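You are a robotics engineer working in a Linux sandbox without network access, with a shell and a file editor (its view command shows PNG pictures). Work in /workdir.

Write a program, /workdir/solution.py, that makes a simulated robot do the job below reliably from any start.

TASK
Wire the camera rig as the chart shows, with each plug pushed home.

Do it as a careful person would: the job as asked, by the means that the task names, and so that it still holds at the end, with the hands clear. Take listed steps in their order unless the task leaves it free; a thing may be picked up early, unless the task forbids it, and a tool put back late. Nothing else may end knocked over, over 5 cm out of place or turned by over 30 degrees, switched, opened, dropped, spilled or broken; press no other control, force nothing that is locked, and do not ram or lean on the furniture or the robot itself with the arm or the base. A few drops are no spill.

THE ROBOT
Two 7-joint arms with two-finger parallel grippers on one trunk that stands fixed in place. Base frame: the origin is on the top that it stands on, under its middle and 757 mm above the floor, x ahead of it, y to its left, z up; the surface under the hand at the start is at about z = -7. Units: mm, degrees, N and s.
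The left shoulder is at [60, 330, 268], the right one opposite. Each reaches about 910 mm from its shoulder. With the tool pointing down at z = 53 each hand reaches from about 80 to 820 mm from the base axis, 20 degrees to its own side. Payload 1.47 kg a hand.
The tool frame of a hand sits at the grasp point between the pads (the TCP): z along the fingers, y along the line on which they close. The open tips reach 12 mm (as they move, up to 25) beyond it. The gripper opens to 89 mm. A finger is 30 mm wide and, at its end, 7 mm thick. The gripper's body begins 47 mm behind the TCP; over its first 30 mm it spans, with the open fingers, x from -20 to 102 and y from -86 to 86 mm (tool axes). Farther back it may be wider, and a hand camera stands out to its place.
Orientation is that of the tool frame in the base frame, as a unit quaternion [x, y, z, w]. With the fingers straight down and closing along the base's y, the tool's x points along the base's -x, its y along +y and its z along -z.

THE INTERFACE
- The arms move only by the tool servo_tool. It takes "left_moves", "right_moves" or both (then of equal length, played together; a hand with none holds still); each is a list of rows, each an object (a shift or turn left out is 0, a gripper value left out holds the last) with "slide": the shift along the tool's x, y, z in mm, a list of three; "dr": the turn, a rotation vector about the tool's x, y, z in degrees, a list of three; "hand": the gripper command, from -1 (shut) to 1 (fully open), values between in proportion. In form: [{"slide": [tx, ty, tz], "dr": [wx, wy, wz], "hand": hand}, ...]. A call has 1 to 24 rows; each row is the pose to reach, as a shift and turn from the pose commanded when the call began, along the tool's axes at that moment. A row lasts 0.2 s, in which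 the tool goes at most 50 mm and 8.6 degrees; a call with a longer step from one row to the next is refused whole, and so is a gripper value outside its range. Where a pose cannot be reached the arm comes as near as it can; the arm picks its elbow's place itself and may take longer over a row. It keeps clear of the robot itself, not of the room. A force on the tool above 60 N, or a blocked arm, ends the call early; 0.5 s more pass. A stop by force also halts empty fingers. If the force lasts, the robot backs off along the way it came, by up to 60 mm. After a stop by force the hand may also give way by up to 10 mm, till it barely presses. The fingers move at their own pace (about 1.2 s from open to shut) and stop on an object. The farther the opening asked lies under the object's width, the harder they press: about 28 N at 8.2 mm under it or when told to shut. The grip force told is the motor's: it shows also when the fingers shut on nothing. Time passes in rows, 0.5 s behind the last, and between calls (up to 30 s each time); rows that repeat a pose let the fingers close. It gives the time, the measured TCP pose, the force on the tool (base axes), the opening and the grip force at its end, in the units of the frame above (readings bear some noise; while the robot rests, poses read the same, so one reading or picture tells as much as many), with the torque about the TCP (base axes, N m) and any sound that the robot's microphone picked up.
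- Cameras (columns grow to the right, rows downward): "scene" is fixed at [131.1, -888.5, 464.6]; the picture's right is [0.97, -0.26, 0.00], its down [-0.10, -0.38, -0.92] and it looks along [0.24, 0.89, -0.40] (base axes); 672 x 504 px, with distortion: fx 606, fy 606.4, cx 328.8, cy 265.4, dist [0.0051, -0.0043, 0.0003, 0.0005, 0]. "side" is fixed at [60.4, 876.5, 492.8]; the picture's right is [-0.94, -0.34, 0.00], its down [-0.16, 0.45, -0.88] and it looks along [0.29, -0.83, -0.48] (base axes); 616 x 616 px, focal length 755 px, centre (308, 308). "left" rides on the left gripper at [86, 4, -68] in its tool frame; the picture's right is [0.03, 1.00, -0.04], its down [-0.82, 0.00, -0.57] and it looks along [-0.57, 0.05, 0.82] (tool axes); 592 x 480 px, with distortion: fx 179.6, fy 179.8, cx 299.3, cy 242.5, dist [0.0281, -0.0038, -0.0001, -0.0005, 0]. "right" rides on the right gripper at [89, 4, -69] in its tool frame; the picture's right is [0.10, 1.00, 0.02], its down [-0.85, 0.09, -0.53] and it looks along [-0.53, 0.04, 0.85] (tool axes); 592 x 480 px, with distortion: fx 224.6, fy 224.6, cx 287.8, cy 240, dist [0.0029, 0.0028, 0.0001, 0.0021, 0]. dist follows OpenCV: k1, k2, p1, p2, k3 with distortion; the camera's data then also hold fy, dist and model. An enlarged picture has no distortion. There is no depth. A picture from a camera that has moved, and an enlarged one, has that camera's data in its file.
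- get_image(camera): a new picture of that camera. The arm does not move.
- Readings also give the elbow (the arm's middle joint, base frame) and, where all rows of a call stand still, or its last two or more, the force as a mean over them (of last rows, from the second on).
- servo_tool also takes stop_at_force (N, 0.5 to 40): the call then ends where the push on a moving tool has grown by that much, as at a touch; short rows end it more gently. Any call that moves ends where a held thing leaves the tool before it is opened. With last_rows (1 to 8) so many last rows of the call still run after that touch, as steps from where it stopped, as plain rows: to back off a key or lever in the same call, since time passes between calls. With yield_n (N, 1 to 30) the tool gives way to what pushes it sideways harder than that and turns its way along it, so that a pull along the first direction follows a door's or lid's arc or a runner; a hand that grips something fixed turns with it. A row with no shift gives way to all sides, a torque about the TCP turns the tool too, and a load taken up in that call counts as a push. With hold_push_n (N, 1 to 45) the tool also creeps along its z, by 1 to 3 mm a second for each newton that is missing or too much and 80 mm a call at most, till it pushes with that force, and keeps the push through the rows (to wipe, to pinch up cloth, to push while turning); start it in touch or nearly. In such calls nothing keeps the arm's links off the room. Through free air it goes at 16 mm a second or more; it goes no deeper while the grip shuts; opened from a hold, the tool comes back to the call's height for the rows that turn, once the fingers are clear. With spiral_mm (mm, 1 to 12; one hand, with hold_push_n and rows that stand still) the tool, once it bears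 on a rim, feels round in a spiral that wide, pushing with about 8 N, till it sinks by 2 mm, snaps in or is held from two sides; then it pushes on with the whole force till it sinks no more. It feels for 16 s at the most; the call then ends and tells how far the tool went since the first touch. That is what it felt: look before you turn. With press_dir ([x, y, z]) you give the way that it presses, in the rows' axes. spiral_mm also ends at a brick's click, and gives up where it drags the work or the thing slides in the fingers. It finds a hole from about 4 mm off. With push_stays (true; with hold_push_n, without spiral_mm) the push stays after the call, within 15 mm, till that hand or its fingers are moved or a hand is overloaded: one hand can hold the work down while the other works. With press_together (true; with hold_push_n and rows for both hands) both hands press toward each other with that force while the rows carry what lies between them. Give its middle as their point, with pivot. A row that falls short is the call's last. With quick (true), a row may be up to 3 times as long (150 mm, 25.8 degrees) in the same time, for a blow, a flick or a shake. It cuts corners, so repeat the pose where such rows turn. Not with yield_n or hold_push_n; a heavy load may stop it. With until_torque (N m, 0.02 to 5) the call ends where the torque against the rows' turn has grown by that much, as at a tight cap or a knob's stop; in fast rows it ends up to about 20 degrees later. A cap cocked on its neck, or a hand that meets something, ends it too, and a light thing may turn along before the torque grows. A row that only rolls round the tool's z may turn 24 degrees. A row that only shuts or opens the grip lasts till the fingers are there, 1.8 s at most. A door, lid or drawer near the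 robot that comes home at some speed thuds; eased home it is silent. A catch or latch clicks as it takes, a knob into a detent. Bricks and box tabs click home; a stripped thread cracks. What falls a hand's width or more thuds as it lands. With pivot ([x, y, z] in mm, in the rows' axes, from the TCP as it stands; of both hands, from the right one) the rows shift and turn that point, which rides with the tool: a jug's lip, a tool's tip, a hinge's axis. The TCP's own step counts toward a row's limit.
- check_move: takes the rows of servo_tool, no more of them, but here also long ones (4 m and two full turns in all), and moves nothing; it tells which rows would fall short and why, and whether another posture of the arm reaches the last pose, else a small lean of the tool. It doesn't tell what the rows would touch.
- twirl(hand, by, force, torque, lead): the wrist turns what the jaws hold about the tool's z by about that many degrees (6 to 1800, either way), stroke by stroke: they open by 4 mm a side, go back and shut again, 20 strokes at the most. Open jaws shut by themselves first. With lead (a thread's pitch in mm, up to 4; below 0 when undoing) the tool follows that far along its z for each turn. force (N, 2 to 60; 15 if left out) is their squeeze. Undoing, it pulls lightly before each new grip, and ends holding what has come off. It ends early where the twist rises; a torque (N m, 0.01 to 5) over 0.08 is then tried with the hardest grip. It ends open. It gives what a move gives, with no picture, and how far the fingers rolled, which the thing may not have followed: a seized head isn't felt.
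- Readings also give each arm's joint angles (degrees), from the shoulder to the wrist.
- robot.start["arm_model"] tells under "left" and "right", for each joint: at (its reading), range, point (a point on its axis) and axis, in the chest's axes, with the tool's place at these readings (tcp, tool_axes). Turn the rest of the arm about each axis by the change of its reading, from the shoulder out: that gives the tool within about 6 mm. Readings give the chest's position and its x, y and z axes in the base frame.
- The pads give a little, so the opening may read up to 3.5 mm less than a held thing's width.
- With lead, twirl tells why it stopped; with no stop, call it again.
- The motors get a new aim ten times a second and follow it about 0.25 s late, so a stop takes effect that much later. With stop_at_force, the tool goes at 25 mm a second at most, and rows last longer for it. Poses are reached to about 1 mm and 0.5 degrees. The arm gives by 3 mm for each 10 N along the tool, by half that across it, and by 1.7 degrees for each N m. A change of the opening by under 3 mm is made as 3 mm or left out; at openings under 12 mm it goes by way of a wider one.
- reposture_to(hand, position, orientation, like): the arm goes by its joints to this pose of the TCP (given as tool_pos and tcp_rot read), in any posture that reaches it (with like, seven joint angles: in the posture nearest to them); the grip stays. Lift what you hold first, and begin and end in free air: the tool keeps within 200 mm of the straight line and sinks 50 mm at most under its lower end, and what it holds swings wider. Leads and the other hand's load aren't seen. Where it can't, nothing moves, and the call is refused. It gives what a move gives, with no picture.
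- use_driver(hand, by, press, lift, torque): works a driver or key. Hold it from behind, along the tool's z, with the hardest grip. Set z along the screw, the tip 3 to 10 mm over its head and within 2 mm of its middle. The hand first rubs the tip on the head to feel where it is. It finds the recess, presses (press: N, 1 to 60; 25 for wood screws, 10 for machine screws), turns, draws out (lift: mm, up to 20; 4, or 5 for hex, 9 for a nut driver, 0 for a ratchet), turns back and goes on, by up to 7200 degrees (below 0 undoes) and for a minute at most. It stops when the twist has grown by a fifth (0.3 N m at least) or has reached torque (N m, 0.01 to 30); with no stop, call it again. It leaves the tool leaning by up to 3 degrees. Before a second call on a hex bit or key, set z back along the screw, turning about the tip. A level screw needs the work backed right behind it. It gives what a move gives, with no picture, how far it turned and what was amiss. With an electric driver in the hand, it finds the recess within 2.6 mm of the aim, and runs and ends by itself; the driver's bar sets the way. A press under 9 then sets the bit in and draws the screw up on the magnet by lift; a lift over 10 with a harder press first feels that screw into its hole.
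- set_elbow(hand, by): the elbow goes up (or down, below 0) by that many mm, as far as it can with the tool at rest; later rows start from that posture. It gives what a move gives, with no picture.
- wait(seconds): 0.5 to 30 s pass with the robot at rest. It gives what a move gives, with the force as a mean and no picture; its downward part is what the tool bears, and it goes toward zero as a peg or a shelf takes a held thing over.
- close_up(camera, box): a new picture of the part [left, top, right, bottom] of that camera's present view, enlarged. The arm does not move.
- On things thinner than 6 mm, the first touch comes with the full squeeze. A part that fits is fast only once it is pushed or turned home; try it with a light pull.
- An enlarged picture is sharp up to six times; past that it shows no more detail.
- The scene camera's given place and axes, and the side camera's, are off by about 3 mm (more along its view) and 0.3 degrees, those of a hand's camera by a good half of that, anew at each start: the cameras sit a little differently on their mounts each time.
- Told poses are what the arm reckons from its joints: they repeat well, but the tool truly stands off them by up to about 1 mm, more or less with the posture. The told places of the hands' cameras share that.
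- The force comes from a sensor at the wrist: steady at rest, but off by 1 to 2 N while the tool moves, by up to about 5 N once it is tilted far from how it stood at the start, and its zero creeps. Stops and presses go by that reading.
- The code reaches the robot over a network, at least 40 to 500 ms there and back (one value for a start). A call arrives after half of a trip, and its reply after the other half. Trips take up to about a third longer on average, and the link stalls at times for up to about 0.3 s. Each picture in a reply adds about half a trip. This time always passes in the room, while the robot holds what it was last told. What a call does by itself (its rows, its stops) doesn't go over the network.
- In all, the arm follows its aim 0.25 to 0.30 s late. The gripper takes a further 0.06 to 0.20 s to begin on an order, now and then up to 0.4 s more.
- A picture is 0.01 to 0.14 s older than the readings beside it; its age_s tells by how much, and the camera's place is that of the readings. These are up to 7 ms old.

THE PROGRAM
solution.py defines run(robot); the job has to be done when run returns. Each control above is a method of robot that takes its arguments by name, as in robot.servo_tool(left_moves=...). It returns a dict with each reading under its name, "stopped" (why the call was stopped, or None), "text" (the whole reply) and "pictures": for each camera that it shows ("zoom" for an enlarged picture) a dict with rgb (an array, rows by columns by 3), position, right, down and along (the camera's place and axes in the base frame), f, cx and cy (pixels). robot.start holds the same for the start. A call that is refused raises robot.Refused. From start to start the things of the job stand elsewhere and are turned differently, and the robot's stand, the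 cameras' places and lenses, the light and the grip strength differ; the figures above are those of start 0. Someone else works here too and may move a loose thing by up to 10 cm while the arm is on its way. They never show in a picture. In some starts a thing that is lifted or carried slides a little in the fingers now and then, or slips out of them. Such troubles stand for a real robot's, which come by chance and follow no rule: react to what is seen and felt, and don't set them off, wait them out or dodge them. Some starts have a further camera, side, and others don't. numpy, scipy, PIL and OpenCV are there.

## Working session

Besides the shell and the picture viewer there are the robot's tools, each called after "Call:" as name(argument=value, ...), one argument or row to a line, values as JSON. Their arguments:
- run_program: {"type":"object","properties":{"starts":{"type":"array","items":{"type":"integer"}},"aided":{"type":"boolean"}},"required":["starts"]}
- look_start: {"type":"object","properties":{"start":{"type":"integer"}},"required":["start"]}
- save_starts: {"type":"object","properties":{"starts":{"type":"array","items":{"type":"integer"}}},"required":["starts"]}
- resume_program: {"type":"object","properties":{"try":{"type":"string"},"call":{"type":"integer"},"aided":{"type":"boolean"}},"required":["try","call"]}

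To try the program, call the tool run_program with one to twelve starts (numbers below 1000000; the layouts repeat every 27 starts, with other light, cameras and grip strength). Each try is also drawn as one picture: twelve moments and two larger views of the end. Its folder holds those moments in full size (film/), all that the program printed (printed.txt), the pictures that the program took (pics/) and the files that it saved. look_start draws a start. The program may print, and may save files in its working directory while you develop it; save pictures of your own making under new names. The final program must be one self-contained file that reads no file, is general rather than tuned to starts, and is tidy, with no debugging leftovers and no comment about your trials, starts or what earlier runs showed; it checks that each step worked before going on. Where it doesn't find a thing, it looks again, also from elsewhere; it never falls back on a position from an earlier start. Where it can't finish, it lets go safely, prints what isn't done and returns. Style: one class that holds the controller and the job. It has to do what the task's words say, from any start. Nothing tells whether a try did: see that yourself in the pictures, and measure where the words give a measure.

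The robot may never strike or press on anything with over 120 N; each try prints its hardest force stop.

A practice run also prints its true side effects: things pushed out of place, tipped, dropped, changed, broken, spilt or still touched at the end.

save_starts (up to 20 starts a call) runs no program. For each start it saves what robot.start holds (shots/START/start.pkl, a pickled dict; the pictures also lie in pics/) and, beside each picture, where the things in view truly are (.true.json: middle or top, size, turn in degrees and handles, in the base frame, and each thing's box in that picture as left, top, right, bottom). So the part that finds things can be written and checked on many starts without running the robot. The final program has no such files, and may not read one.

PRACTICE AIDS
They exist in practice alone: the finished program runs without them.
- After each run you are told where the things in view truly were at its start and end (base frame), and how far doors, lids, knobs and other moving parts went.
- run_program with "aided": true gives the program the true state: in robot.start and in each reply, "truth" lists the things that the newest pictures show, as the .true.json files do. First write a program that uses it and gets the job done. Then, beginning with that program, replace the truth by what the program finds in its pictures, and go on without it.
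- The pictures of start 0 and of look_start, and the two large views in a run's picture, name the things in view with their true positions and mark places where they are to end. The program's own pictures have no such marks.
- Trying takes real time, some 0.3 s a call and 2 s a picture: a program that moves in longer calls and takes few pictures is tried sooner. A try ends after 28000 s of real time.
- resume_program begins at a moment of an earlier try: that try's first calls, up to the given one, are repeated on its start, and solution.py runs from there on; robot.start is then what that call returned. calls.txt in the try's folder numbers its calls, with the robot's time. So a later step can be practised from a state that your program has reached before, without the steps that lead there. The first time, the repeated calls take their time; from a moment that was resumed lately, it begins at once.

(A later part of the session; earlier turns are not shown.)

View /workdir/runs/024_start59/film.png

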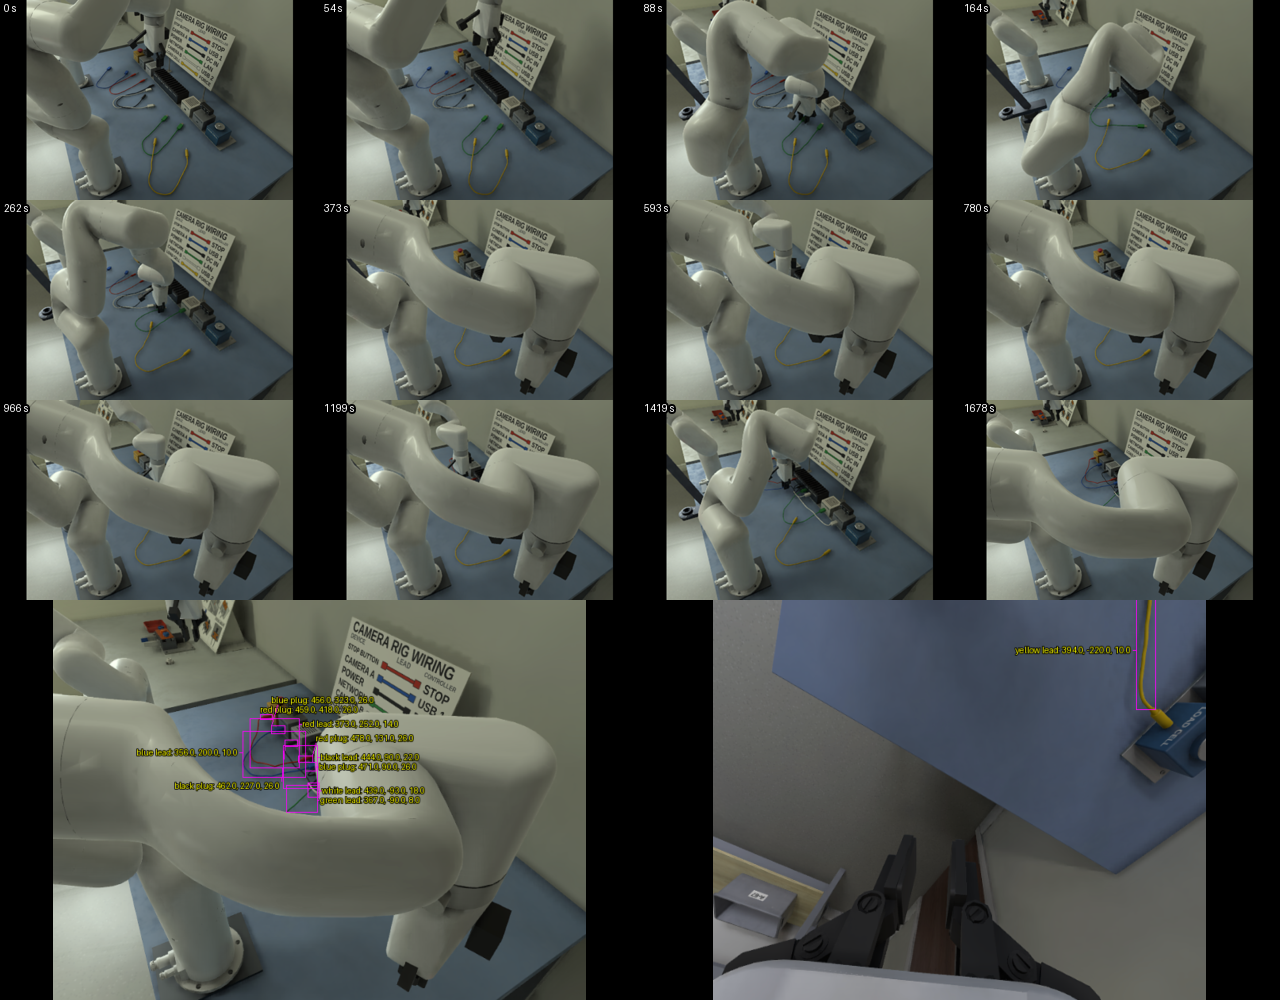

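```bash
cd /workdir && ls && wc -l src/*.py && cat build.sh && cat src/c_job.py
```

```text
build.sh
pics
runs
shots
solution.py
src
start0
tmp
  545 src/a_vision.py
  213 src/b_plan.py
  757 src/c_job.py
   99 src/z_debug.py
 1614 total
#!/bin/sh
cd /workdir
if [ "$1" = final ]; then cat src/a_*.py src/b_*.py src/c_*.py > solution.py; else cat src/a_*.py src/b_*.py src/c_*.py src/z_debug.py > solution.py; fi
python tmp/lint.py solution.py; wc -l solution.py


# ------------------------------------------------------------------------------------ the job

class RigWirer:
    """Drives the robot and does the job."""

    def __init__(self, robot):
        self.robot = robot
        self.reading = robot.start
        self.first_views = {hand: make_view(robot.start["pictures"][hand], *self.tool(hand)) for hand in HANDS}
        self.mounts = {hand: np.zeros(6) for hand in HANDS}
        self.origin, self.yaw, self.scale = np.zeros(3), 0.0, 1.0
        self.colours = ()
        self.sockets = []
        self.phantoms = []
        self.misses = []
        self.goes = 0
        self.snapped = False
        self.pops = 0

    # Readings and motion.

    def tool(self, hand):
        return (np.array(self.reading[f"{hand}_tool_pos"], float),
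                Rotation.from_quat(self.reading[f"{hand}_tcp_rot"]).as_matrix())

    def joints(self, hand):
        return list(self.reading[f"{hand}_joint angles"])

    def pose(self, hand):
        tcp, tool = self.tool(hand)
        wrist = heading(tcp[:2] - SHOULDER[hand]) + SIDE[hand] * (self.joints(hand)[6] + 180)
        return wound(make_pose(tcp, *angles(tool @ FINGERS_DOWN)), wrist)

    def force(self, hand):
        """The force on the tool, in the rig's axes."""
        return np.array(self.reading[f"{hand}_ft_force"]) @ turn(self.yaw)

    def opening(self, hand):
        return self.reading[f"{hand}_gripper_width"]

    def is_holding(self, hand):
        return self.opening(hand) > 1.0 and self.reading[f"{hand}_gripper_force"] > 8.0

    def has(self, hand, *widths):
        """Whether the fingers have stopped on something of one of these widths."""
        return any(abs(self.opening(hand) - width * self.scale) < 1.8 for width in widths)

    def ask(self, control, **arguments):
        """Calls one of the robot's controls and listens for plugs that go home or come out."""
        reply = getattr(self.robot, control)(**arguments)
        sounds = " ".join(line for line in reply["text"].splitlines() if line.startswith("heard"))
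        self.snapped = sounds.rfind("snap") > sounds.rfind("pop") or self.snapped
        self.pops += sounds.count("pop")
        return reply

    def servo(self, hand, rows, **options):
        self.reading = self.ask("servo_tool", **{f"{hand}_moves": rows}, **options)

    def rows(self, hand, poses):
        tcp, tool = self.tool(hand)
        return [{"slide": ((pose[:3] - tcp) @ tool).tolist(),
                 "dr": Rotation.from_matrix(tool.T @ turn(*pose[3:]) @ FINGERS_DOWN).as_rotvec(degrees=True).tolist()}
                for pose in poses]

    def move(self, hand, *goals, pace=38.0, **options):
        """Goes through the goals and tells whether the hand got to the last one."""
        path = [self.pose(hand)]
        for goal in goals:
            path += waypoints(hand, path[-1], goal, pace)
        for first in range(1, len(path), 22):
            self.servo(hand, self.rows(hand, path[first:first + 22]), **options)
            off = self.pose(hand) - path[first:first + 22][-1]
            if self.reading["stopped"] or np.linalg.norm(off[:3]) > 4 or np.linalg.norm(off[3:]) > 1.0:
                return not self.reading["stopped"] and np.abs(self.pose(hand) - path[-1]).max() < 3
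        return True

    def can_reach(self, hand, *poses):
        return "fall short" not in self.ask("check_move", **{f"{hand}_moves": self.rows(hand, poses)})["text"]

    def set_fingers(self, hand, opening):
        self.servo(hand, [{"hand": float(np.clip(2 * opening / FULL_OPENING - 1, -1, 1))}])

    def lift_clear(self, hand):
        """Lifts the open fingers out of the leads; a cord that is caught on them is slackened or twisted off."""
        for attempt, limit in enumerate(DRAG_FORCE * np.array([1, 1, 1, 2, 3, 5])):
            out = self.pose(hand) - np.r_[20 * self.tool(hand)[1][:, 2], 0, 0, 0]
            self.move(hand, out, at_height(out, max(out[2], self.origin[2] + FREE_HEIGHT)), pace=12.0,
                      stop_at_force=limit)
            if not self.reading["stopped"]:
                return
            depth, _, height = self.in_rig(self.pose(hand)[:3])
            slack = self.toward_rig(self.pose(hand), np.clip(-depth - 60, 0, 30))
            if height > 125:
                slack += [0, 0, -20, SIDE[hand] * 50 * (-1) ** attempt, 0, 0]
            self.move(hand, slack, pace=10.0, stop_at_force=SNAG_FORCE)

    def reposture(self, hand, upper_joints):
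        """Gives a raised arm the posture that comes nearest to these angles of its three upper joints."""
        with suppress(self.robot.Refused):
            self.reading = self.ask("reposture_to", hand=hand, position=list(self.reading[f"{hand}_tool_pos"]),
                                    orientation=list(self.reading[f"{hand}_tcp_rot"]),
                                    like=[*upper_joints, *self.joints(hand)[3:]])

    def unwind(self, hand):
        """Takes a hand high up and off the rig, and gives its arm the plain posture there."""
        raised = at_height(self.pose(hand), max(self.pose(hand)[2], self.origin[2] + 2 * HOVER_HEIGHT))
        self.move(hand, raised, self.off_rig(raised, 110))
        if self.pose(hand)[2] > self.origin[2] + FREE_HEIGHT:
            self.reposture(hand, (0, 0, 0))

    def travel(self, hand, goal):
        """Takes an empty hand over everything on the table to a pose, and tells whether it got there."""
        high = self.origin[2] + HOVER_HEIGHT
        for attempt in range(3):
            over = [at_height(pose, high) for pose in (self.pose(hand), goal) if pose[2] < high - 5]
            arrived = self.move(hand, *over, goal)
            if self.reading["stopped"]:
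                self.lift_clear(hand)
            elif attempt == 0 and np.any(np.abs(self.joints(hand)[:3]) > WOUND_UP):
                self.unwind(hand)
            elif arrived:
                return True
        return False

    def park(self, hand):
        aside = make_pose([280, SIDE[hand] * 590, 280], SIDE[hand] * 60)
        if np.linalg.norm(self.pose(hand)[:3] - aside[:3]) > 20:
            self.travel(hand, aside)
        return distance(self.pose(hand), aside) < 100

    def bring(self, hand, goal):
        """Takes a hand to a pose, once the other arm is out of its way."""
        other = OTHER[hand]
        if not self.park(other):
            return False
        if stretch(other, goal) < ARM_ROOM + 60 and self.joints(other)[0] < ELBOW_OUT[0] - 20:
            self.reposture(other, ELBOW_OUT)
        return self.travel(hand, goal)

    # Looking.

    def picture(self, hand, points=None):
        """A view from a hand's camera, enlarged on the points if any are given."""
        tcp, tool = self.tool(hand)
        if points is None:
            picture = self.ask("get_image", camera=hand)["pictures"][hand]
        else:
            first = self.first_views[hand]
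            pixels = project(first, first.tcp + (points - tcp) @ tool @ first.tool.T)
            size = np.array(first.rgb.shape[1::-1]) - 1
            low = np.clip(pixels.min(0), 0, size - 30)
            box = np.r_[low, np.clip(pixels.max(0), low + 30, size)].round().astype(int).tolist()
            picture = self.ask("close_up", camera=hand, box=box)["pictures"]["zoom"]
        return remount(make_view(picture, tcp, tool), self.mounts[hand])

    def from_rig(self, points):
        return self.origin + np.asarray(points, float) @ turn(self.yaw).T

    def in_rig(self, points):
        return (points - self.origin) @ turn(self.yaw)

    def rig_pose(self, depth, across, height, pitch=0.0):
        return make_pose(self.from_rig([depth, across, height]), self.yaw, pitch)

    def is_mat(self, points):
        """Which points lie on the free mat between the rig and the robot's feet."""
        x, beside_foot = points[..., 0], np.abs(np.abs(points[..., 1]) - SHOULDER["left"][1]) > 90
        return (self.in_rig(points)[..., 0] < -4) & ((x > 150) | beside_foot & (x > 40))

    def find_rig(self):
        """Finds the rig roughly, from high above."""
        for ahead, aside, height in ((440, 180, 350), (390, 150, 400), (480, 230, 380)):
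            for hand in sorted(HANDS, key=lambda hand: SIDE[hand] * self.pose(hand)[1]):
                self.move(hand, make_pose([ahead, SIDE[hand] * aside, height], 0, 10))
            score, origin, yaw = rough_rig([self.picture(hand) for hand in HANDS])
            if score > 0.7:
                self.origin, self.yaw = origin, yaw
                return True
        return False

    def calibrate(self, hand):
        """Finds how the hand's camera sits, from its open fingers against the mat."""
        for depth, across in ((-160, 240), (-130, 330), (-200, 170)):
            self.move(hand, self.rig_pose(depth, SIDE[hand] * across, 200, -20))
            tcp, tool = self.tool(hand)
            view = self.picture(hand, tcp + lattice([-17, 17], [-56, 56], [-20, 16]) @ tool.T)
            error = mount_error(view, self.opening(hand))
            if error is not None:
                self.mounts[hand] = error
                return

    def read_chart(self):
        """Reads which lead goes in which row, through the open fingers."""
        strip = np.array([[[80 + 0.35 * z, y, z] for y in span(16, 2)] for z in np.arange(380, 125, -1.5)])
        for depth, height in ((-90, 290), (-140, 250)):
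            for hand in HANDS:
                self.bring(hand, self.rig_pose(depth, 0, height, 25))
                points = self.from_rig(strip)
                self.colours = chart_colours(self.picture(hand, points.reshape(-1, 3)), points)
                if self.colours:
                    return True
        return False

    def face_views(self, hand, stands, across, back):
        """Views of a stretch of the rig's face from two places in front of it."""
        views = []
        for stand in stands:
            self.move(hand, self.rig_pose(-70 - back, SIDE[hand] * stand, 95 + back, 20))
            views.append(self.picture(hand, self.from_rig(lattice([0], SIDE[hand] * np.array(across), [5, 60]))))
        return views

    def measure_side(self, hand):
        """Measures the controller's sockets and those of the devices on this hand's side."""
        self.park(OTHER[hand])
        for back in (0, 15, 30):
            ports = fit_ports(self.face_views(hand, (-45, 65), (-130, 130), back), self.origin, self.yaw)
            if ports:
                break
        else:
            return
        self.origin, self.yaw, self.scale = ports.places.mean(0) - SOCKET_HEIGHT * UP, ports.yaw, ports.scale
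        devices = {row: None for row, place in enumerate(DEVICE_PLACES) if SIDE[hand] * place > 0}
        for back in (0, 15, 30):
            missing = [row for row, place in devices.items() if place is None]
            views = self.face_views(hand, (240 - back, 350), (170, 420), back) if missing else []
            for row in missing:
                guess = self.from_rig([0, DEVICE_PLACES[row], SOCKET_HEIGHT])
                devices[row] = fit_device_socket(views, guess, turn(self.yaw) * self.scale, SOCKET_KINDS[row])
        for row, place in devices.items():
            if place is not None:
                self.sockets += [Record(name=names[row], colour=self.colours[row], place=where, filled=False)
                                 for names, where in ((DEVICE_NAMES, place), (PORT_NAMES, ports.places[row]))]

    def overview(self, hand, aside=150.0, depth=-120.0):
        """A plan of the mat on this hand's side, without the plugs that are home."""
        middle = self.in_rig(np.array([self.from_rig([depth, 0, 0])[0], 0, 0]))[1]
        self.bring(hand, self.rig_pose(depth, middle + SIDE[hand] * aside, 380, -9))
        edges = middle + SIDE[hand] * np.array([[-170, 230], [190, 600]])
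        views = [self.picture(hand, self.from_rig(lattice([depth - 220, depth + 110], across, [0])))
                 for across in edges]
        plan = make_plan(views, self.origin + BODY_HEIGHT / 2 * UP, self.yaw, (depth - 280, 0),
                         (edges.min(), edges.max()), 0.8, self.is_mat)
        for socket in self.sockets:
            if socket.filled:
                erase(plan.shares[socket.colour], plan, flat(on_plan(plan, self.home_pose(socket))), -30, 20, 14)
        return plan

    def loose_plugs(self, plan, colour):
        """What looks like a lead's loose plugs in a plan, each with the run of its cord."""
        shunned = [plug.pose for plug in self.phantoms if plug.colour == colour]
        plugs = [plug for plug in find_plugs(plan, colour, self.scale)
                 if plug.score > 1.2 or all(distance(plug.pose, pose) > 12 for pose in shunned)]
        for plug in plugs:
            plug.cord = trace_cord(plug)
            plug.score -= 0.2 * ramp(len(plug.cord), 12, 4)
        return sorted(plugs, key=lambda plug: -plug.score)[:len(self.open_sockets(colour))]

    def hidden_plugs(self, plan, colour):
        """Stand-ins for a lead's loose plugs, at those ends of its cord that lead to no filled socket."""
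        seated = [on_plan(plan, self.home_pose(socket)) for socket in self.filled_sockets(colour)]
        ends = sorted(cord_ends(plan, colour), key=lambda end: -sum(distance(end.pose, pose) for pose in seated))
        return ends[:2 - len(seated)]

    def search(self, colour):
        """Looks from one place after another till a lead's loose plugs are found, or else an end of its cord."""
        sockets, plugs, plans = self.open_sockets(colour), [], []
        near = "left" if self.in_rig(sockets[0].place)[1] > 0 else "right"
        for aside, depth in ((150, -120), (40, -220), (380, -100)):
            for hand in (near, OTHER[near]):
                plans.append(self.overview(hand, aside, depth))
                for plug in self.loose_plugs(plans[-1], colour):
                    if all(distance(old.pose, plug.pose) > 11 or old.score < plug.score for old in plugs):
                        plugs = [old for old in plugs if distance(old.pose, plug.pose) > 11] + [plug]
                plugs = sorted(plugs, key=lambda plug: -plug.score)[:len(sockets)]
                if len(plugs) == len(sockets) and plugs[-1].score > 0.95:
                    return plugs
            if len(plugs) == len(sockets) and plugs[-1].score > 0.8:
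                return plugs
        ends = [end for plan in plans if not plugs for end in self.hidden_plugs(plan, colour)]
        return plugs or sorted(ends, key=lambda end: -self.in_rig(end.pose[:3])[0] - CORD_STEP * len(end.cord))[:1]

    def view_of(self, hand, pose):
< truncated lines 303-490 >
...ay that works, and gives that way; None if it missed."""
        kind, misses = PLUGS[plug.colour], self.missed(plug.colour, plug.pose)
        for way in self.ways_to_take(plug, socket):
            if not self.bring(way.hand, at_height(way.grip, self.origin[2] + HOVER_HEIGHT)):
                continue
            if way.part == "cord":
                plan = self.close_plan(self.view_of(way.hand, shifted(way.grip, up=-TIP_REACH)), way.grip)
                found = find_cord(plan, plug.colour, flat(way.grip))
                if found is None:
                    continue
                exact, grip, width, wary = plug, self.cord_grip(found), CORD + 4, True
                cord = [flat(shifted(grip, ahead)) for ahead in span(20, 5)]
            else:
                exact = self.close_look(way.hand, plug)
                if exact is None:
                    break
                plan, cord, wary = exact.plan, exact.cord, is_overlaid(exact)
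                if wary and not misses:
                    self.note_miss(plug, way.part, exact.pose)
                    return None
                grip = self.body_grip(exact.pose) if way.part == "body" else self.corner_grip(exact.pose)
                roll = np.radians(exact.pose[5] - grip[5])
                width = (kind.width * abs(np.cos(roll)) + BODY_HEIGHT * abs(np.sin(roll))) * self.scale
            way.grip = wound(grip, way.grip[3])
            options = [option for option in landings(plan, exact, cord, way.grip, width, wary or misses % 2)
                       if self.clears_rig(*option)]
            options = options[misses // 2:] or options
            if not options or not self.can_reach(way.hand, shifted(options[0][0], up=60), options[0][0], way.grip):
                continue
            if not self.grip(way, options, kind):
                self.note_miss(plug, way.part, way.grip)
                return None
            if way.part != "cord":
                tcp, tool = self.tool(way.hand)
                way.middle = (exact.pose[:3] - tcp) @ tool @ FINGERS_DOWN * [1, 0, 1]
                start = FINGER_WIDTH / 2 - way.slide
                end = max(GRIP_BACK + BODY_LENGTH / 2 + kind.pin, start)
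                crossed = covered(clutter(plan, exact, cord), plan, flat(way.grip), start, end, (-16, 16)) > 40
                way.back_out = kind.pin + 18 if crossed and way.part == "body" else 0
                if not self.has(way.hand, kind.width):
                    way.direct, way.roll = False, -50 * np.sign(exact.pose[5])
            return way
        self.phantoms.append(plug)
        self.note_miss(plug, "body", plug.pose)
        return None

    def land(self, hand, landing, opening):
        """Lowers the open fingers to a pose or till they touch something, and tells how much higher they stay."""
        self.set_fingers(hand, opening)
        high, aside = self.pose(hand)[2] - landing[2], -22 * np.tan(np.radians(landing[5]))
        self.move(hand, *(shifted(landing, 0, aside, up) for up in (high, min(high, 60), 22)))
        self.move(hand, landing, pace=2.5, stop_at_force=TOUCH_FORCE)
        return max(0.0, self.pose(hand)[2] - landing[2])

    def grip(self, way, options, kind):
        """Puts the open fingers down where they can, slides them along the lead to the grip and shuts them."""
        hand = way.hand
        second = [option for option in options if distance(option[0], options[0][0]) > 18]
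        for landing, opening in options[:1] + second[:1]:
            raised = self.land(hand, landing, opening)
            if raised > (3.0 if way.part == "cord" else 5.0):
                self.move(hand, shifted(landing, up=45))
                continue
            way.slide = (way.grip - landing)[:3] @ turn(landing[3])[:, 0]
            if abs(way.slide) > 1:
                self.move(hand, shifted(landing, way.slide, up=raised), pace=5.0, stop_at_force=SNAG_FORCE)
            self.set_fingers(hand, 0)
            if self.has(hand, CORD) if way.part == "cord" else self.has(hand, kind.width, BODY_HEIGHT):
                return True
            break
        self.let_go(hand, max(opening, self.opening(hand) + 6))
        return False

    def let_go(self, hand, opening):
        self.set_fingers(hand, opening)
        self.lift_clear(hand)

    def toward_rig(self, pose, way):
        return pose + np.r_[way * turn(self.yaw)[:, 0], 0, 0, 0]

    def off_rig(self, pose, room):
        """The pose drawn back from the rig so far that there is that much room ahead of it."""
        return self.toward_rig(pose, min(0, -self.in_rig(pose[:3])[0] - room))

    def draw_out(self, way, plug):
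        """Slides a plug that was just gripped out from under cords and away from the rig."""
        start = self.pose(way.hand)
        lying = shifted(plug.pose, -way.back_out)
        goal = shifted(start + self.off_rig(lying, 70) - plug.pose, up=4)
        while strain(way.hand, goal) > 1 and distance(start, goal) > 2:
            goal = start + 0.7 * (goal - start)
        if distance(start, goal) > 2:
            self.move(way.hand, goal, pace=10.0, stop_at_force=DRAG_FORCE)

    def carry(self, hand, goal):
        """Takes what the hand holds over the other leads to a pose; gives up if the lead is caught."""
        high, rest = max(self.origin[2] + CARRY_HEIGHT, goal[2]), self.force(hand)
        for _ in range(3):
            if self.move(hand, at_height(self.pose(hand), high), at_height(goal, high), goal, pace=20.0,
                         stop_at_force=SNAG_FORCE):
                return self.is_holding(hand)
            if not self.is_holding(hand) or np.linalg.norm(self.force(hand) - rest) > SNAG_FORCE:
                break
        return False

    def lay_down(self, hand, *places):
        """Puts what the hand holds on the mat, at the first of the places that the lead reaches, and lets go."""
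        if self.is_holding(hand):
            any(self.carry(hand, shifted(place, up=12)) or not self.is_holding(hand) for place in places)
        if self.is_holding(hand):
            pose = self.off_rig(self.pose(hand), 75)
            self.move(hand, pose, shifted(self.on_mat(pose, WIDE_OPENING), up=1.5), pace=4.0, stop_at_force=SNAG_FORCE)
        self.let_go(hand, WIDE_OPENING)

    def push(self, hand, socket, line):
        """Pushes along a pose's line step by step, giving way to side forces, till the plug snaps home."""
        rest, axes = self.force(hand), turn(self.yaw)
        for _ in range(30):
            force, pose = self.force(hand) - rest, self.pose(hand)
            room = ((socket.place - hand_outline(pose, 0)[:35]) @ axes)[:, 0].min()
            astray = np.linalg.norm(((pose - line)[:3] @ axes)[1:]) > 7
            if self.snapped or -force[0] > PUSH_FORCE or room < 2.5 or astray or not self.is_holding(hand):
                break
            step = np.clip(force * [0, 0.12, 0.3], -2, 2) + [3.0 if -force[0] < 30 else 2.0, 0, 0]
            self.move(hand, make_pose(pose[:3] + axes @ step, *line[3:]))
        for _ in range(3):
            force = self.force(hand) - rest
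            if np.linalg.norm(force) > 6:
                step = force * [0.22, 0.12, 0.25] + [0, 0, 0.08 * force[0]]
                self.move(hand, make_pose(self.pose(hand)[:3] + axes @ step, *line[3:]))
        return self.snapped

    def insert(self, way, socket):
        """Brings the held plug to the socket, feels it in and pushes till it snaps."""
        hand, kind, seat = way.hand, PLUGS[socket.colour], self.seat_pose(socket, way.grip)
        stages = [shifted(seat, -kind.pin - back) for back in (55, 45, 35, 25, 15)]
        stage = next((pose for pose in stages if stretch(hand, pose) > REACH[0]), stages[-1])
        if not self.carry(hand, stage):
            return False
        for _ in range(3):
            held = self.look_in_hand(way, kind)
            if held is None:
                return False
            pitch = max(-held.pitch, -6) if not -7 < held.pitch < 3 else 0.0
            mouth = make_pose(socket.place + SAG * UP - turn(seat[3], pitch) @ held.tip, seat[3], pitch)
            self.move(hand, shifted(mouth, -6), pace=10.0, stop_at_force=SNAG_FORCE)
            if not self.move(hand, shifted(mouth, -4), shifted(mouth, 5), pace=1.0, stop_at_force=TOUCH_FORCE):
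                inward = turn(self.yaw)[:, 0] @ self.tool(hand)[1]
                self.servo(hand, [{}] * 3, hold_push_n=DRAG_FORCE, spiral_mm=4, press_dir=inward.tolist())
            if self.push(hand, socket, mouth):
                return True
            self.move(hand, shifted(self.pose(hand), -kind.pin - 5), stage, pace=5.0)
        return False

    def plug_in(self, plug, socket):
        """One go at bringing a loose plug home, or else to a place from which that can be done."""
        self.snapped = False
        way = self.fetch(plug, socket)
        if way is None:
            return
        if way.drag:
            self.move(way.hand, shifted(self.free_place(way, plug, socket).pose, up=9), pace=10.0,
                      stop_at_force=DRAG_FORCE)
            self.let_go(way.hand, 20)
            return
        self.draw_out(way, plug)
        start = self.pose(way.hand)
        if way.direct and self.insert(way, socket):
            socket.filled = True
            self.misses = [miss for miss in self.misses if miss.colour != plug.colour]
            self.let_go(way.hand, PLUGS[plug.colour].width + 10)
            return
        self.lay_down(way.hand, self.free_place(way, plug, socket).pose, start)
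        if way.direct:
            self.note_miss(plug, way.part, self.pose(way.hand))

    def press_home(self, socket, gap):
        """Feels whether a plug sticks in its socket and pushes it; True if it was found loose or gone."""
        (hand, seat), width = self.hand_for(socket), PLUGS[socket.colour].width
        grip, self.snapped = shifted(seat, -max(gap, 0)), False
        if not self.bring(hand, at_height(grip, self.origin[2] + HOVER_HEIGHT)):
            return False
        self.set_fingers(hand, width + 10)
        self.move(hand, shifted(grip, up=30))
        self.move(hand, grip, pace=3.0, stop_at_force=DRAG_FORCE)
        if self.pose(hand)[2] < grip[2] + 4:
            self.set_fingers(hand, 0)
            socket.filled &= self.opening(hand) > width - 4
            socket.filled |= self.has(hand, width) and self.push(hand, socket, grip)
        self.let_go(hand, width + 10)
        return self.snapped or not socket.filled

    def check_plugs(self):
        """Looks at each plug that went home, and feels for those that may have come loose."""
        gaps = [(self.gap(socket), socket) for socket in sorted(self.sockets, key=lambda socket: socket.place[1])
                if socket.filled]
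        for gap, socket in sorted(gaps, key=lambda pair: -np.inf if pair[0] is None else -pair[0]):
            if gap is None or gap > 4 or self.pops > 0:
                self.pops -= self.press_home(socket, gap or 0.0)
        self.pops = 0

    # The job.

    def next_move(self, plugs, sockets):
        """The plug to take next and its socket, so that the lead is spread out and not crossed."""
        if len(plugs) < 2:
            return plugs[0], min(sockets, key=lambda socket: distance(socket.place, plugs[0].pose))
        right, left = plugs[::-1] if is_left_end(*plugs) else plugs

        def cost(plug, socket, other, side):
            apart = side * (self.in_rig(socket.place) - self.in_rig(other.pose[:3]))[1]
            effort = min((way.cost for way in self.ways_to_take(plug, socket)), default=30)
            doubt = (50 if is_overlaid(plug) else 150) * ramp(plug.score, 1.05, 0.8)
            drag = 0.2 * max(0, distance(socket.place, other.pose) - 250)
            return 12 * effort + doubt + drag - min(apart, 2 * apart, 130)

        moves = sorted([(right, sockets[0], left, -1), (left, sockets[1], right, 1)], key=lambda move: cost(*move))
        return moves[self.goes in (3, 4)][:2]

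    def wire(self, colour):
        """Brings both plugs of a lead home, in a few goes each."""
        self.phantoms, self.goes = [], 0
        while self.goes < 7 and self.open_sockets(colour):
            plugs = self.search(colour)
            if not plugs:
                return
            plug, socket = self.next_move(plugs, self.open_sockets(colour))
            gap = self.gap(socket) if self.goes % 2 and distance(plug.pose, socket.place) < 45 else None
            if gap is None:
                self.plug_in(plug, socket)
            else:
                self.press_home(socket, gap)
            self.goes = 0 if socket.filled and not self.pops else self.goes + 1
            if self.pops:
                self.check_plugs()

    def choose_order(self):
        plans = [self.overview(hand) for hand in HANDS[::-1]]
        loops, plugs = {}, {}
        for device, port in zip(self.sockets[::2], self.sockets[1::2]):
            loops[device.colour] = hanging_loop((device.place, port.place), turn(self.yaw)[:, 0])
            plugs[device.colour] = max((self.loose_plugs(plan, device.colour) for plan in plans), key=len)
        return lead_order(loops, plugs)

    def survey(self):
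        """Finds the rig, reads the chart and measures the sockets."""
        if self.find_rig():
            for hand in HANDS:
                self.calibrate(hand)
            for hand in HANDS if self.read_chart() else ():
                self.measure_side(hand)

    def clear_hands(self):
        """Puts down whatever the hands hold and takes them aside."""
        for hand in HANDS:
            if self.is_holding(hand) and not self.snapped:
                self.lay_down(hand)
            elif self.pose(hand)[2] < self.origin[2] + CARRY_HEIGHT:
                self.let_go(hand, self.opening(hand) + 10)
            self.park(hand)

    def guarded(self, step, *arguments):
        """Does a step of the job; if the robot refuses it or a picture makes no sense, it clears the hands."""
        try:
            return step(*arguments)
        except (self.robot.Refused, ArithmeticError, LookupError, ValueError, cv2.error) as error:
            print(f"A step was broken off: {error}")
            return None if step == self.clear_hands else self.guarded(self.clear_hands)

    def run(self):
        self.guarded(self.survey)
        order = (self.guarded(self.choose_order) or self.colours) if self.sockets else ()
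        for _ in range(4):
            for colour in order:
                self.guarded(self.wire, colour)
            self.guarded(self.check_plugs)
            if all(socket.filled for socket in self.sockets):
                break
        self.guarded(self.clear_hands)
        done = [socket.name for socket in self.sockets if socket.filled]
        missing = [name for name in DEVICE_NAMES + PORT_NAMES if name not in done]
        print(f"Not done: no plug is home in {', '.join(missing)}." if missing else "All twelve plugs are home.")


def run(robot):
    RigWirer(robot).run()
```

```bash
cd /workdir && sed -n 300,495p src/c_job.py
```

```text
            fit = fit_loose_plug(views, PLUGS[plug.colour], self.scale, guess.pose)
            if fit.seen > 0.3:
                if abs(fit.pose[4]) < 4 and fit.pose[2] < plan.corner[2] + 2.5:
                    fit.pose[:5] = on_plan(plan, fit.pose)[:5]
                if abs(fit.pose[5]) < 6 or PLUGS[plug.colour].round:
                    fit.pose[5] = 0.0
                exact = Record(colour=plug.colour, pose=fit.pose, plan=plan)
                exact.cord = trace_cord(exact)
                return exact
        return None

    def look_in_hand(self, way, kind):
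        """The held plug's tip in the hand's axes, and its pitch; None if it doesn't sit well."""
        pose = self.pose(way.hand)
        axes = turn(*pose[3:])
        guess = make_pose(pose[:3] + axes @ way.middle, *pose[3:])
        view = self.picture(way.hand, guess[:3] + lattice([-40, 60], [-15, 15], [0]) @ axes.T)
        trials = lattice(span(14, 1), [0], span(4, 2), [0], span(33, 3), [0])
        trials[:, 2] += GRIP_BACK * np.sin(np.radians(trials[:, 4]))
        fit = fit_plug([view], kind, self.scale, guess, trials, np.array([4, 0.5, 1.6, 1, 8, 2]), held=True)
        middle, pitch = (fit.pose[:3] - pose[:3]) @ axes, fit.change[4]
        tip = middle + turn(*fit.change[3:])[:, 0] * (BODY_LENGTH / 2 + kind.pin) * self.scale
        well = fit.seen > 0.35 and -20 < pitch < 10 and 3 < middle[0] < 20 and self.has(way.hand, kind.width)
        return Record(tip=tip, pitch=pitch) if well else None

    def gap(self, socket):
        """How far a plug stands out of its socket, as seen from above; None if it doesn't show."""
        home, kind = self.home_pose(socket), PLUGS[socket.colour]
        hand, seat = self.hand_for(socket)
        self.bring(hand, at_height(seat, self.origin[2] + HOVER_HEIGHT))
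        view = self.picture(hand, home[:3] + lattice([-60, 20], [-30, 30], [0]) @ turn(self.yaw).T)
        fit = fit_plug([view], kind, self.scale, home, lattice(np.arange(-kind.pin, 4), span(2, 1), *[[0]] * 4),
                       np.array([10, 2, 0.3, 2, 1, 2]))
        return -fit.change[0] if fit.seen > 0.2 else None

    # Choosing how to take a plug.

    def open_sockets(self, colour):
        """A lead's sockets that have no plug yet, from right to left."""
        return sorted((socket for socket in self.sockets if socket.colour == colour and not socket.filled),
                      key=lambda socket: self.in_rig(socket.place)[1])

    def filled_sockets(self, colour):
        return [socket for socket in self.sockets if socket.colour == colour and socket.filled]

    def missed(self, colour, place, by_cord=False):
        """How often a lead's plug, or its cord, could not be taken near a place."""
        return sum(miss.colour == colour and (miss.part == "cord") == by_cord
                   and distance(miss.place, place) < (15 if by_cord else 45) for miss in self.misses)

    def note_miss(self, plug, part, place):
        self.misses.append(Record(colour=plug.colour, part=part, place=place))

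    def slack(self, colour, place, behind):
        """The length that a lead has to spare with a point that far behind its loose plug at the place."""
        return CORD_LENGTH - behind - sum(distance(place, socket.place) for socket in self.filled_sockets(colour))

    def home_pose(self, socket):
        return shifted(make_pose(socket.place, self.yaw), -BODY_LENGTH / 2 * self.scale)

    def seat_pose(self, socket, like):
        """The hand's pose with a well held plug home in the socket, wound like the given pose."""
        return wound(shifted(self.home_pose(socket), -GRIP_BACK, up=GRIP_HEIGHT - BODY_HEIGHT / 2), like[3])

    def hand_for(self, socket):
        """The hand on a socket's side of the rig, and its pose for the plug in that socket."""
        return "left" if socket.place[1] > 0 else "right", self.seat_pose(socket, self.home_pose(socket))

    def on_mat(self, pose, opening):
        """The pose at the height at which the hand all but touches the mat."""
        return shifted(pose, up=self.origin[2] + GRIP_HEIGHT - TIP_REACH - hand_outline(pose, opening)[:, 2].min())

    def body_grip(self, lying):
        """The hand's pose for the body of a plug, tilted as that is."""
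        tilt = lying[3], np.clip(lying[4], -25, 15), np.clip(wrap(4 * lying[5]) / 4, -22, 22)
        ahead, _, up = turn(*tilt).T
        pose = make_pose(lying[:3] - GRIP_BACK * ahead + (GRIP_HEIGHT - BODY_HEIGHT / 2 - 2) * up, *tilt)
        pose[:3] += up / up[2] * max(0.0, self.on_mat(pose, USB.width)[2] - pose[2])
        return pose

    def corner_grip(self, lying):
        """The pose of a hand that leans ahead, to get at a plug near the robot with its fingers' corners."""
        return self.on_mat(make_pose(lying[:3], lying[3], LEAN), 0)

    def cord_grip(self, cord):
        return make_pose([*cord[:2], self.origin[2] + TIP_REACH], cord[2])

    def clears_rig(self, pose, opening):
        """Whether the hand can come straight down to a pose, past the rig and the seated plugs."""
        depth, across, height = self.in_rig(hand_outline(pose, opening)).T
        hit = (depth > -5) & (height < 88) | (depth > 15) & (np.abs(across) > 250) & (height < 118)
        for socket in self.sockets:
            if socket.filled:
                reach = np.where(depth > -BODY_LENGTH - 4, PLUGS[socket.colour].width / 2 + 2, 5)
                hit |= (depth > -45) & (np.abs(across - self.in_rig(socket.place)[1]) < reach) & (height < 42)
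        return not hit.any()

    def ways_to_take(self, plug, socket):
        """Ways to take a plug, best first: by its body, by a corner, or by its cord to get it into the clear."""
        strangers, under = clutter(plug.plan, plug, plug.cord), buried(plug)
        hemmed_in = len(under) or covered(strangers, plug.plan, flat(plug.pose), -30, 20, (-20, 20)) > 30
        misses = self.missed(plug.colour, plug.pose)
        trouble = 13 * is_overlaid(plug) + misses * (12 if hemmed_in else 6)
        grips = [(trouble, self.body_grip(plug.pose), "body", 0),
                 (trouble + 4, self.corner_grip(plug.pose), "corner", 0)]
        for k in range(4, min(len(plug.cord), 36), 2):
            point, behind = plug.cord[k], BODY_LENGTH / 2 + BOOT_LENGTH + k * CORD_STEP
            cost = 4.5 + 0.8 * self.goes + behind / 60 + covered(strangers, plug.plan, point, -18, 18, (-17, 17)) / 40
            cost += 5 * ramp(self.slack(plug.colour, point, behind), 70, 10)
            cost += 4 * self.missed(plug.colour, point, by_cord=True)
            cost += (2.0 if behind < max(under) + 20 else -2.5 * (misses > 0)) if len(under) else 0
            grips.append((cost, self.cord_grip(point), "cord", behind))
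        ways = []
        for cost, grip, part, behind in grips if plug.score else grips[2:]:
            passed = under[under < behind]
            back_out = passed.max() + BODY_LENGTH + PLUGS[plug.colour].pin if len(passed) else 0
            for hand, pose in holds(grip) if self.clears_rig(grip, PLUGS[plug.colour].width + 4) else []:
                onward = strain(hand, self.seat_pose(socket, pose))
                direct = part == "body" and onward <= 1
                effort = strain(hand, pose) + abs(pose[3]) / 900 + stretch(hand, pose) / 1000
                ways.append(Record(hand=hand, grip=pose, part=part, direct=direct, roll=0.0, back_out=back_out,
                                   behind=behind, drag=behind > 70 or not plug.score,
                                   cost=cost + effort + (onward if direct else 2.5)))
        enough = min((way.cost for way in ways if not way.drag), default=np.inf)
        for way in (way for way in ways if way.drag):
            way.cost += max(0, self.free_place(way, plug, socket).cost - 80) / 100 if way.cost < enough else 3
        return sorted(ways, key=lambda way: way.cost)

    def places_for(self, way, plug, socket):
        """Places (x, y, heading) to which a plug might be carried or dragged, and what each one costs."""
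        leads = clutter(plug.plan, plug, plug.cord)
        if way.drag:
            lengths, bends = lattice(np.arange(30, 220, 15), span(60, 10)).T
            bearings = np.radians(heading(way.grip - plug.pose) + bends)
            along = np.c_[np.cos(bearings), np.sin(bearings)]
            places = flat(plug.pose) + np.c_[along * lengths[:, None], bends]
            paths = np.linspace(way.grip[:2], places[:, :2] + along * distance(way.grip, plug.pose), 120)
            crossed = read(leads, cells(plug.plan, paths)).sum(0) * np.linalg.norm(paths[1] - paths[0], axis=1)
            extra = lengths - max(way.back_out, 60 if plug.score else 130)
            costs = np.maximum(-3 * extra, 0.4 * extra) + 1.5 * np.abs(bends) + 8 * crossed
            costs += 500 * ~self.is_mat(np.c_[paths[-1], 0 * bends])
        else:
            spots = self.from_rig(lattice(np.arange(-255, -70, 20), np.arange(-460, 461, 20), [0]))
            places = np.concatenate([np.c_[spots[:, :2], np.full(len(spots), self.yaw + off)] for off in (0, -30, 30)])
            costs = 0.4 * np.abs(np.linalg.norm(places[:, :2] - plug.pose[:2], axis=1) - 80)
            costs += np.abs(places[:, 2] - self.yaw) + 0.5 * np.linalg.norm(places[:, :2] - socket.place[:2], axis=1)
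        costs += covered(leads, plug.plan, places, -40, 30, (-30, 30), 2.0)
        return places, costs + 3 * np.maximum(0, self.in_rig(places)[:, 0] + 75) + 500 * ~self.is_mat(places)

    def free_place(self, way, plug, socket):
        """A pose in which the hand leaves the plug in the clear, for a grip that reaches the socket, and its cost."""
        places, costs = self.places_for(way, plug, socket)
        offset = (way.grip - plug.pose)[:3] @ turn(plug.pose[3])
        pitches = (0, LEAN) if way.drag else (LEAN if way.part == "corner" else 0,)
        best = Record(cost=NO_PLACE, pose=way.grip)
        for k, pitch in product(np.argsort(costs)[:600], pitches):
            if costs[k] >= best.cost:
                break
            lying = make_pose([*places[k, :2], plug.pose[2]], places[k, 2])
            pose = make_pose(shifted(lying, *offset)[:3], way.grip[3] + wrap(lying[3] - plug.pose[3]), pitch, way.roll)
            if self.slack(plug.colour, pose, way.behind) < 0 or strain(way.hand, pose) > 0.8:
                continue
            onward = any(strain(hand, grip) < 0.5 and strain(hand, self.seat_pose(socket, grip)) <= 1
                         for hand, grip in holds(self.body_grip(lying)))
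            cost = costs[k] + abs(pitch) + (0 if onward else 150 if way.drag else 600)
            if cost < best.cost and self.clears_rig(self.on_mat(pose, WIDE_OPENING), WIDE_OPENING):
                best = Record(cost=cost, pose=self.on_mat(pose, WIDE_OPENING))
        return best

    # Handling a plug.

    def fetch(self, plug, socket):
        """Grips a plug or its cord in the best way that works, and gives that way; None if it missed."""
        kind, misses = PLUGS[plug.colour], self.missed(plug.colour, plug.pose)
        for way in self.ways_to_take(plug, socket):
            if not self.bring(way.hand, at_height(way.grip, self.origin[2] + HOVER_HEIGHT)):
                continue
            if way.part == "cord":
                plan = self.close_plan(self.view_of(way.hand, shifted(way.grip, up=-TIP_REACH)), way.grip)
                found = find_cord(plan, plug.colour, flat(way.grip))
                if found is None:
                    continue
                exact, grip, width, wary = plug, self.cord_grip(found), CORD + 4, True
                cord = [flat(shifted(grip, ahead)) for ahead in span(20, 5)]
            else:
                exact = self.close_look(way.hand, plug)
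                if exact is None:
                    break
                plan, cord, wary = exact.plan, exact.cord, is_overlaid(exact)
                if wary and not misses:
                    self.note_miss(plug, way.part, exact.pose)
                    return None
                grip = self.body_grip(exact.pose) if way.part == "body" else self.corner_grip(exact.pose)
                roll = np.radians(exact.pose[5] - grip[5])
                width = (kind.width * abs(np.cos(roll)) + BODY_HEIGHT * abs(np.sin(roll))) * self.scale
            way.grip = wound(grip, way.grip[3])
```

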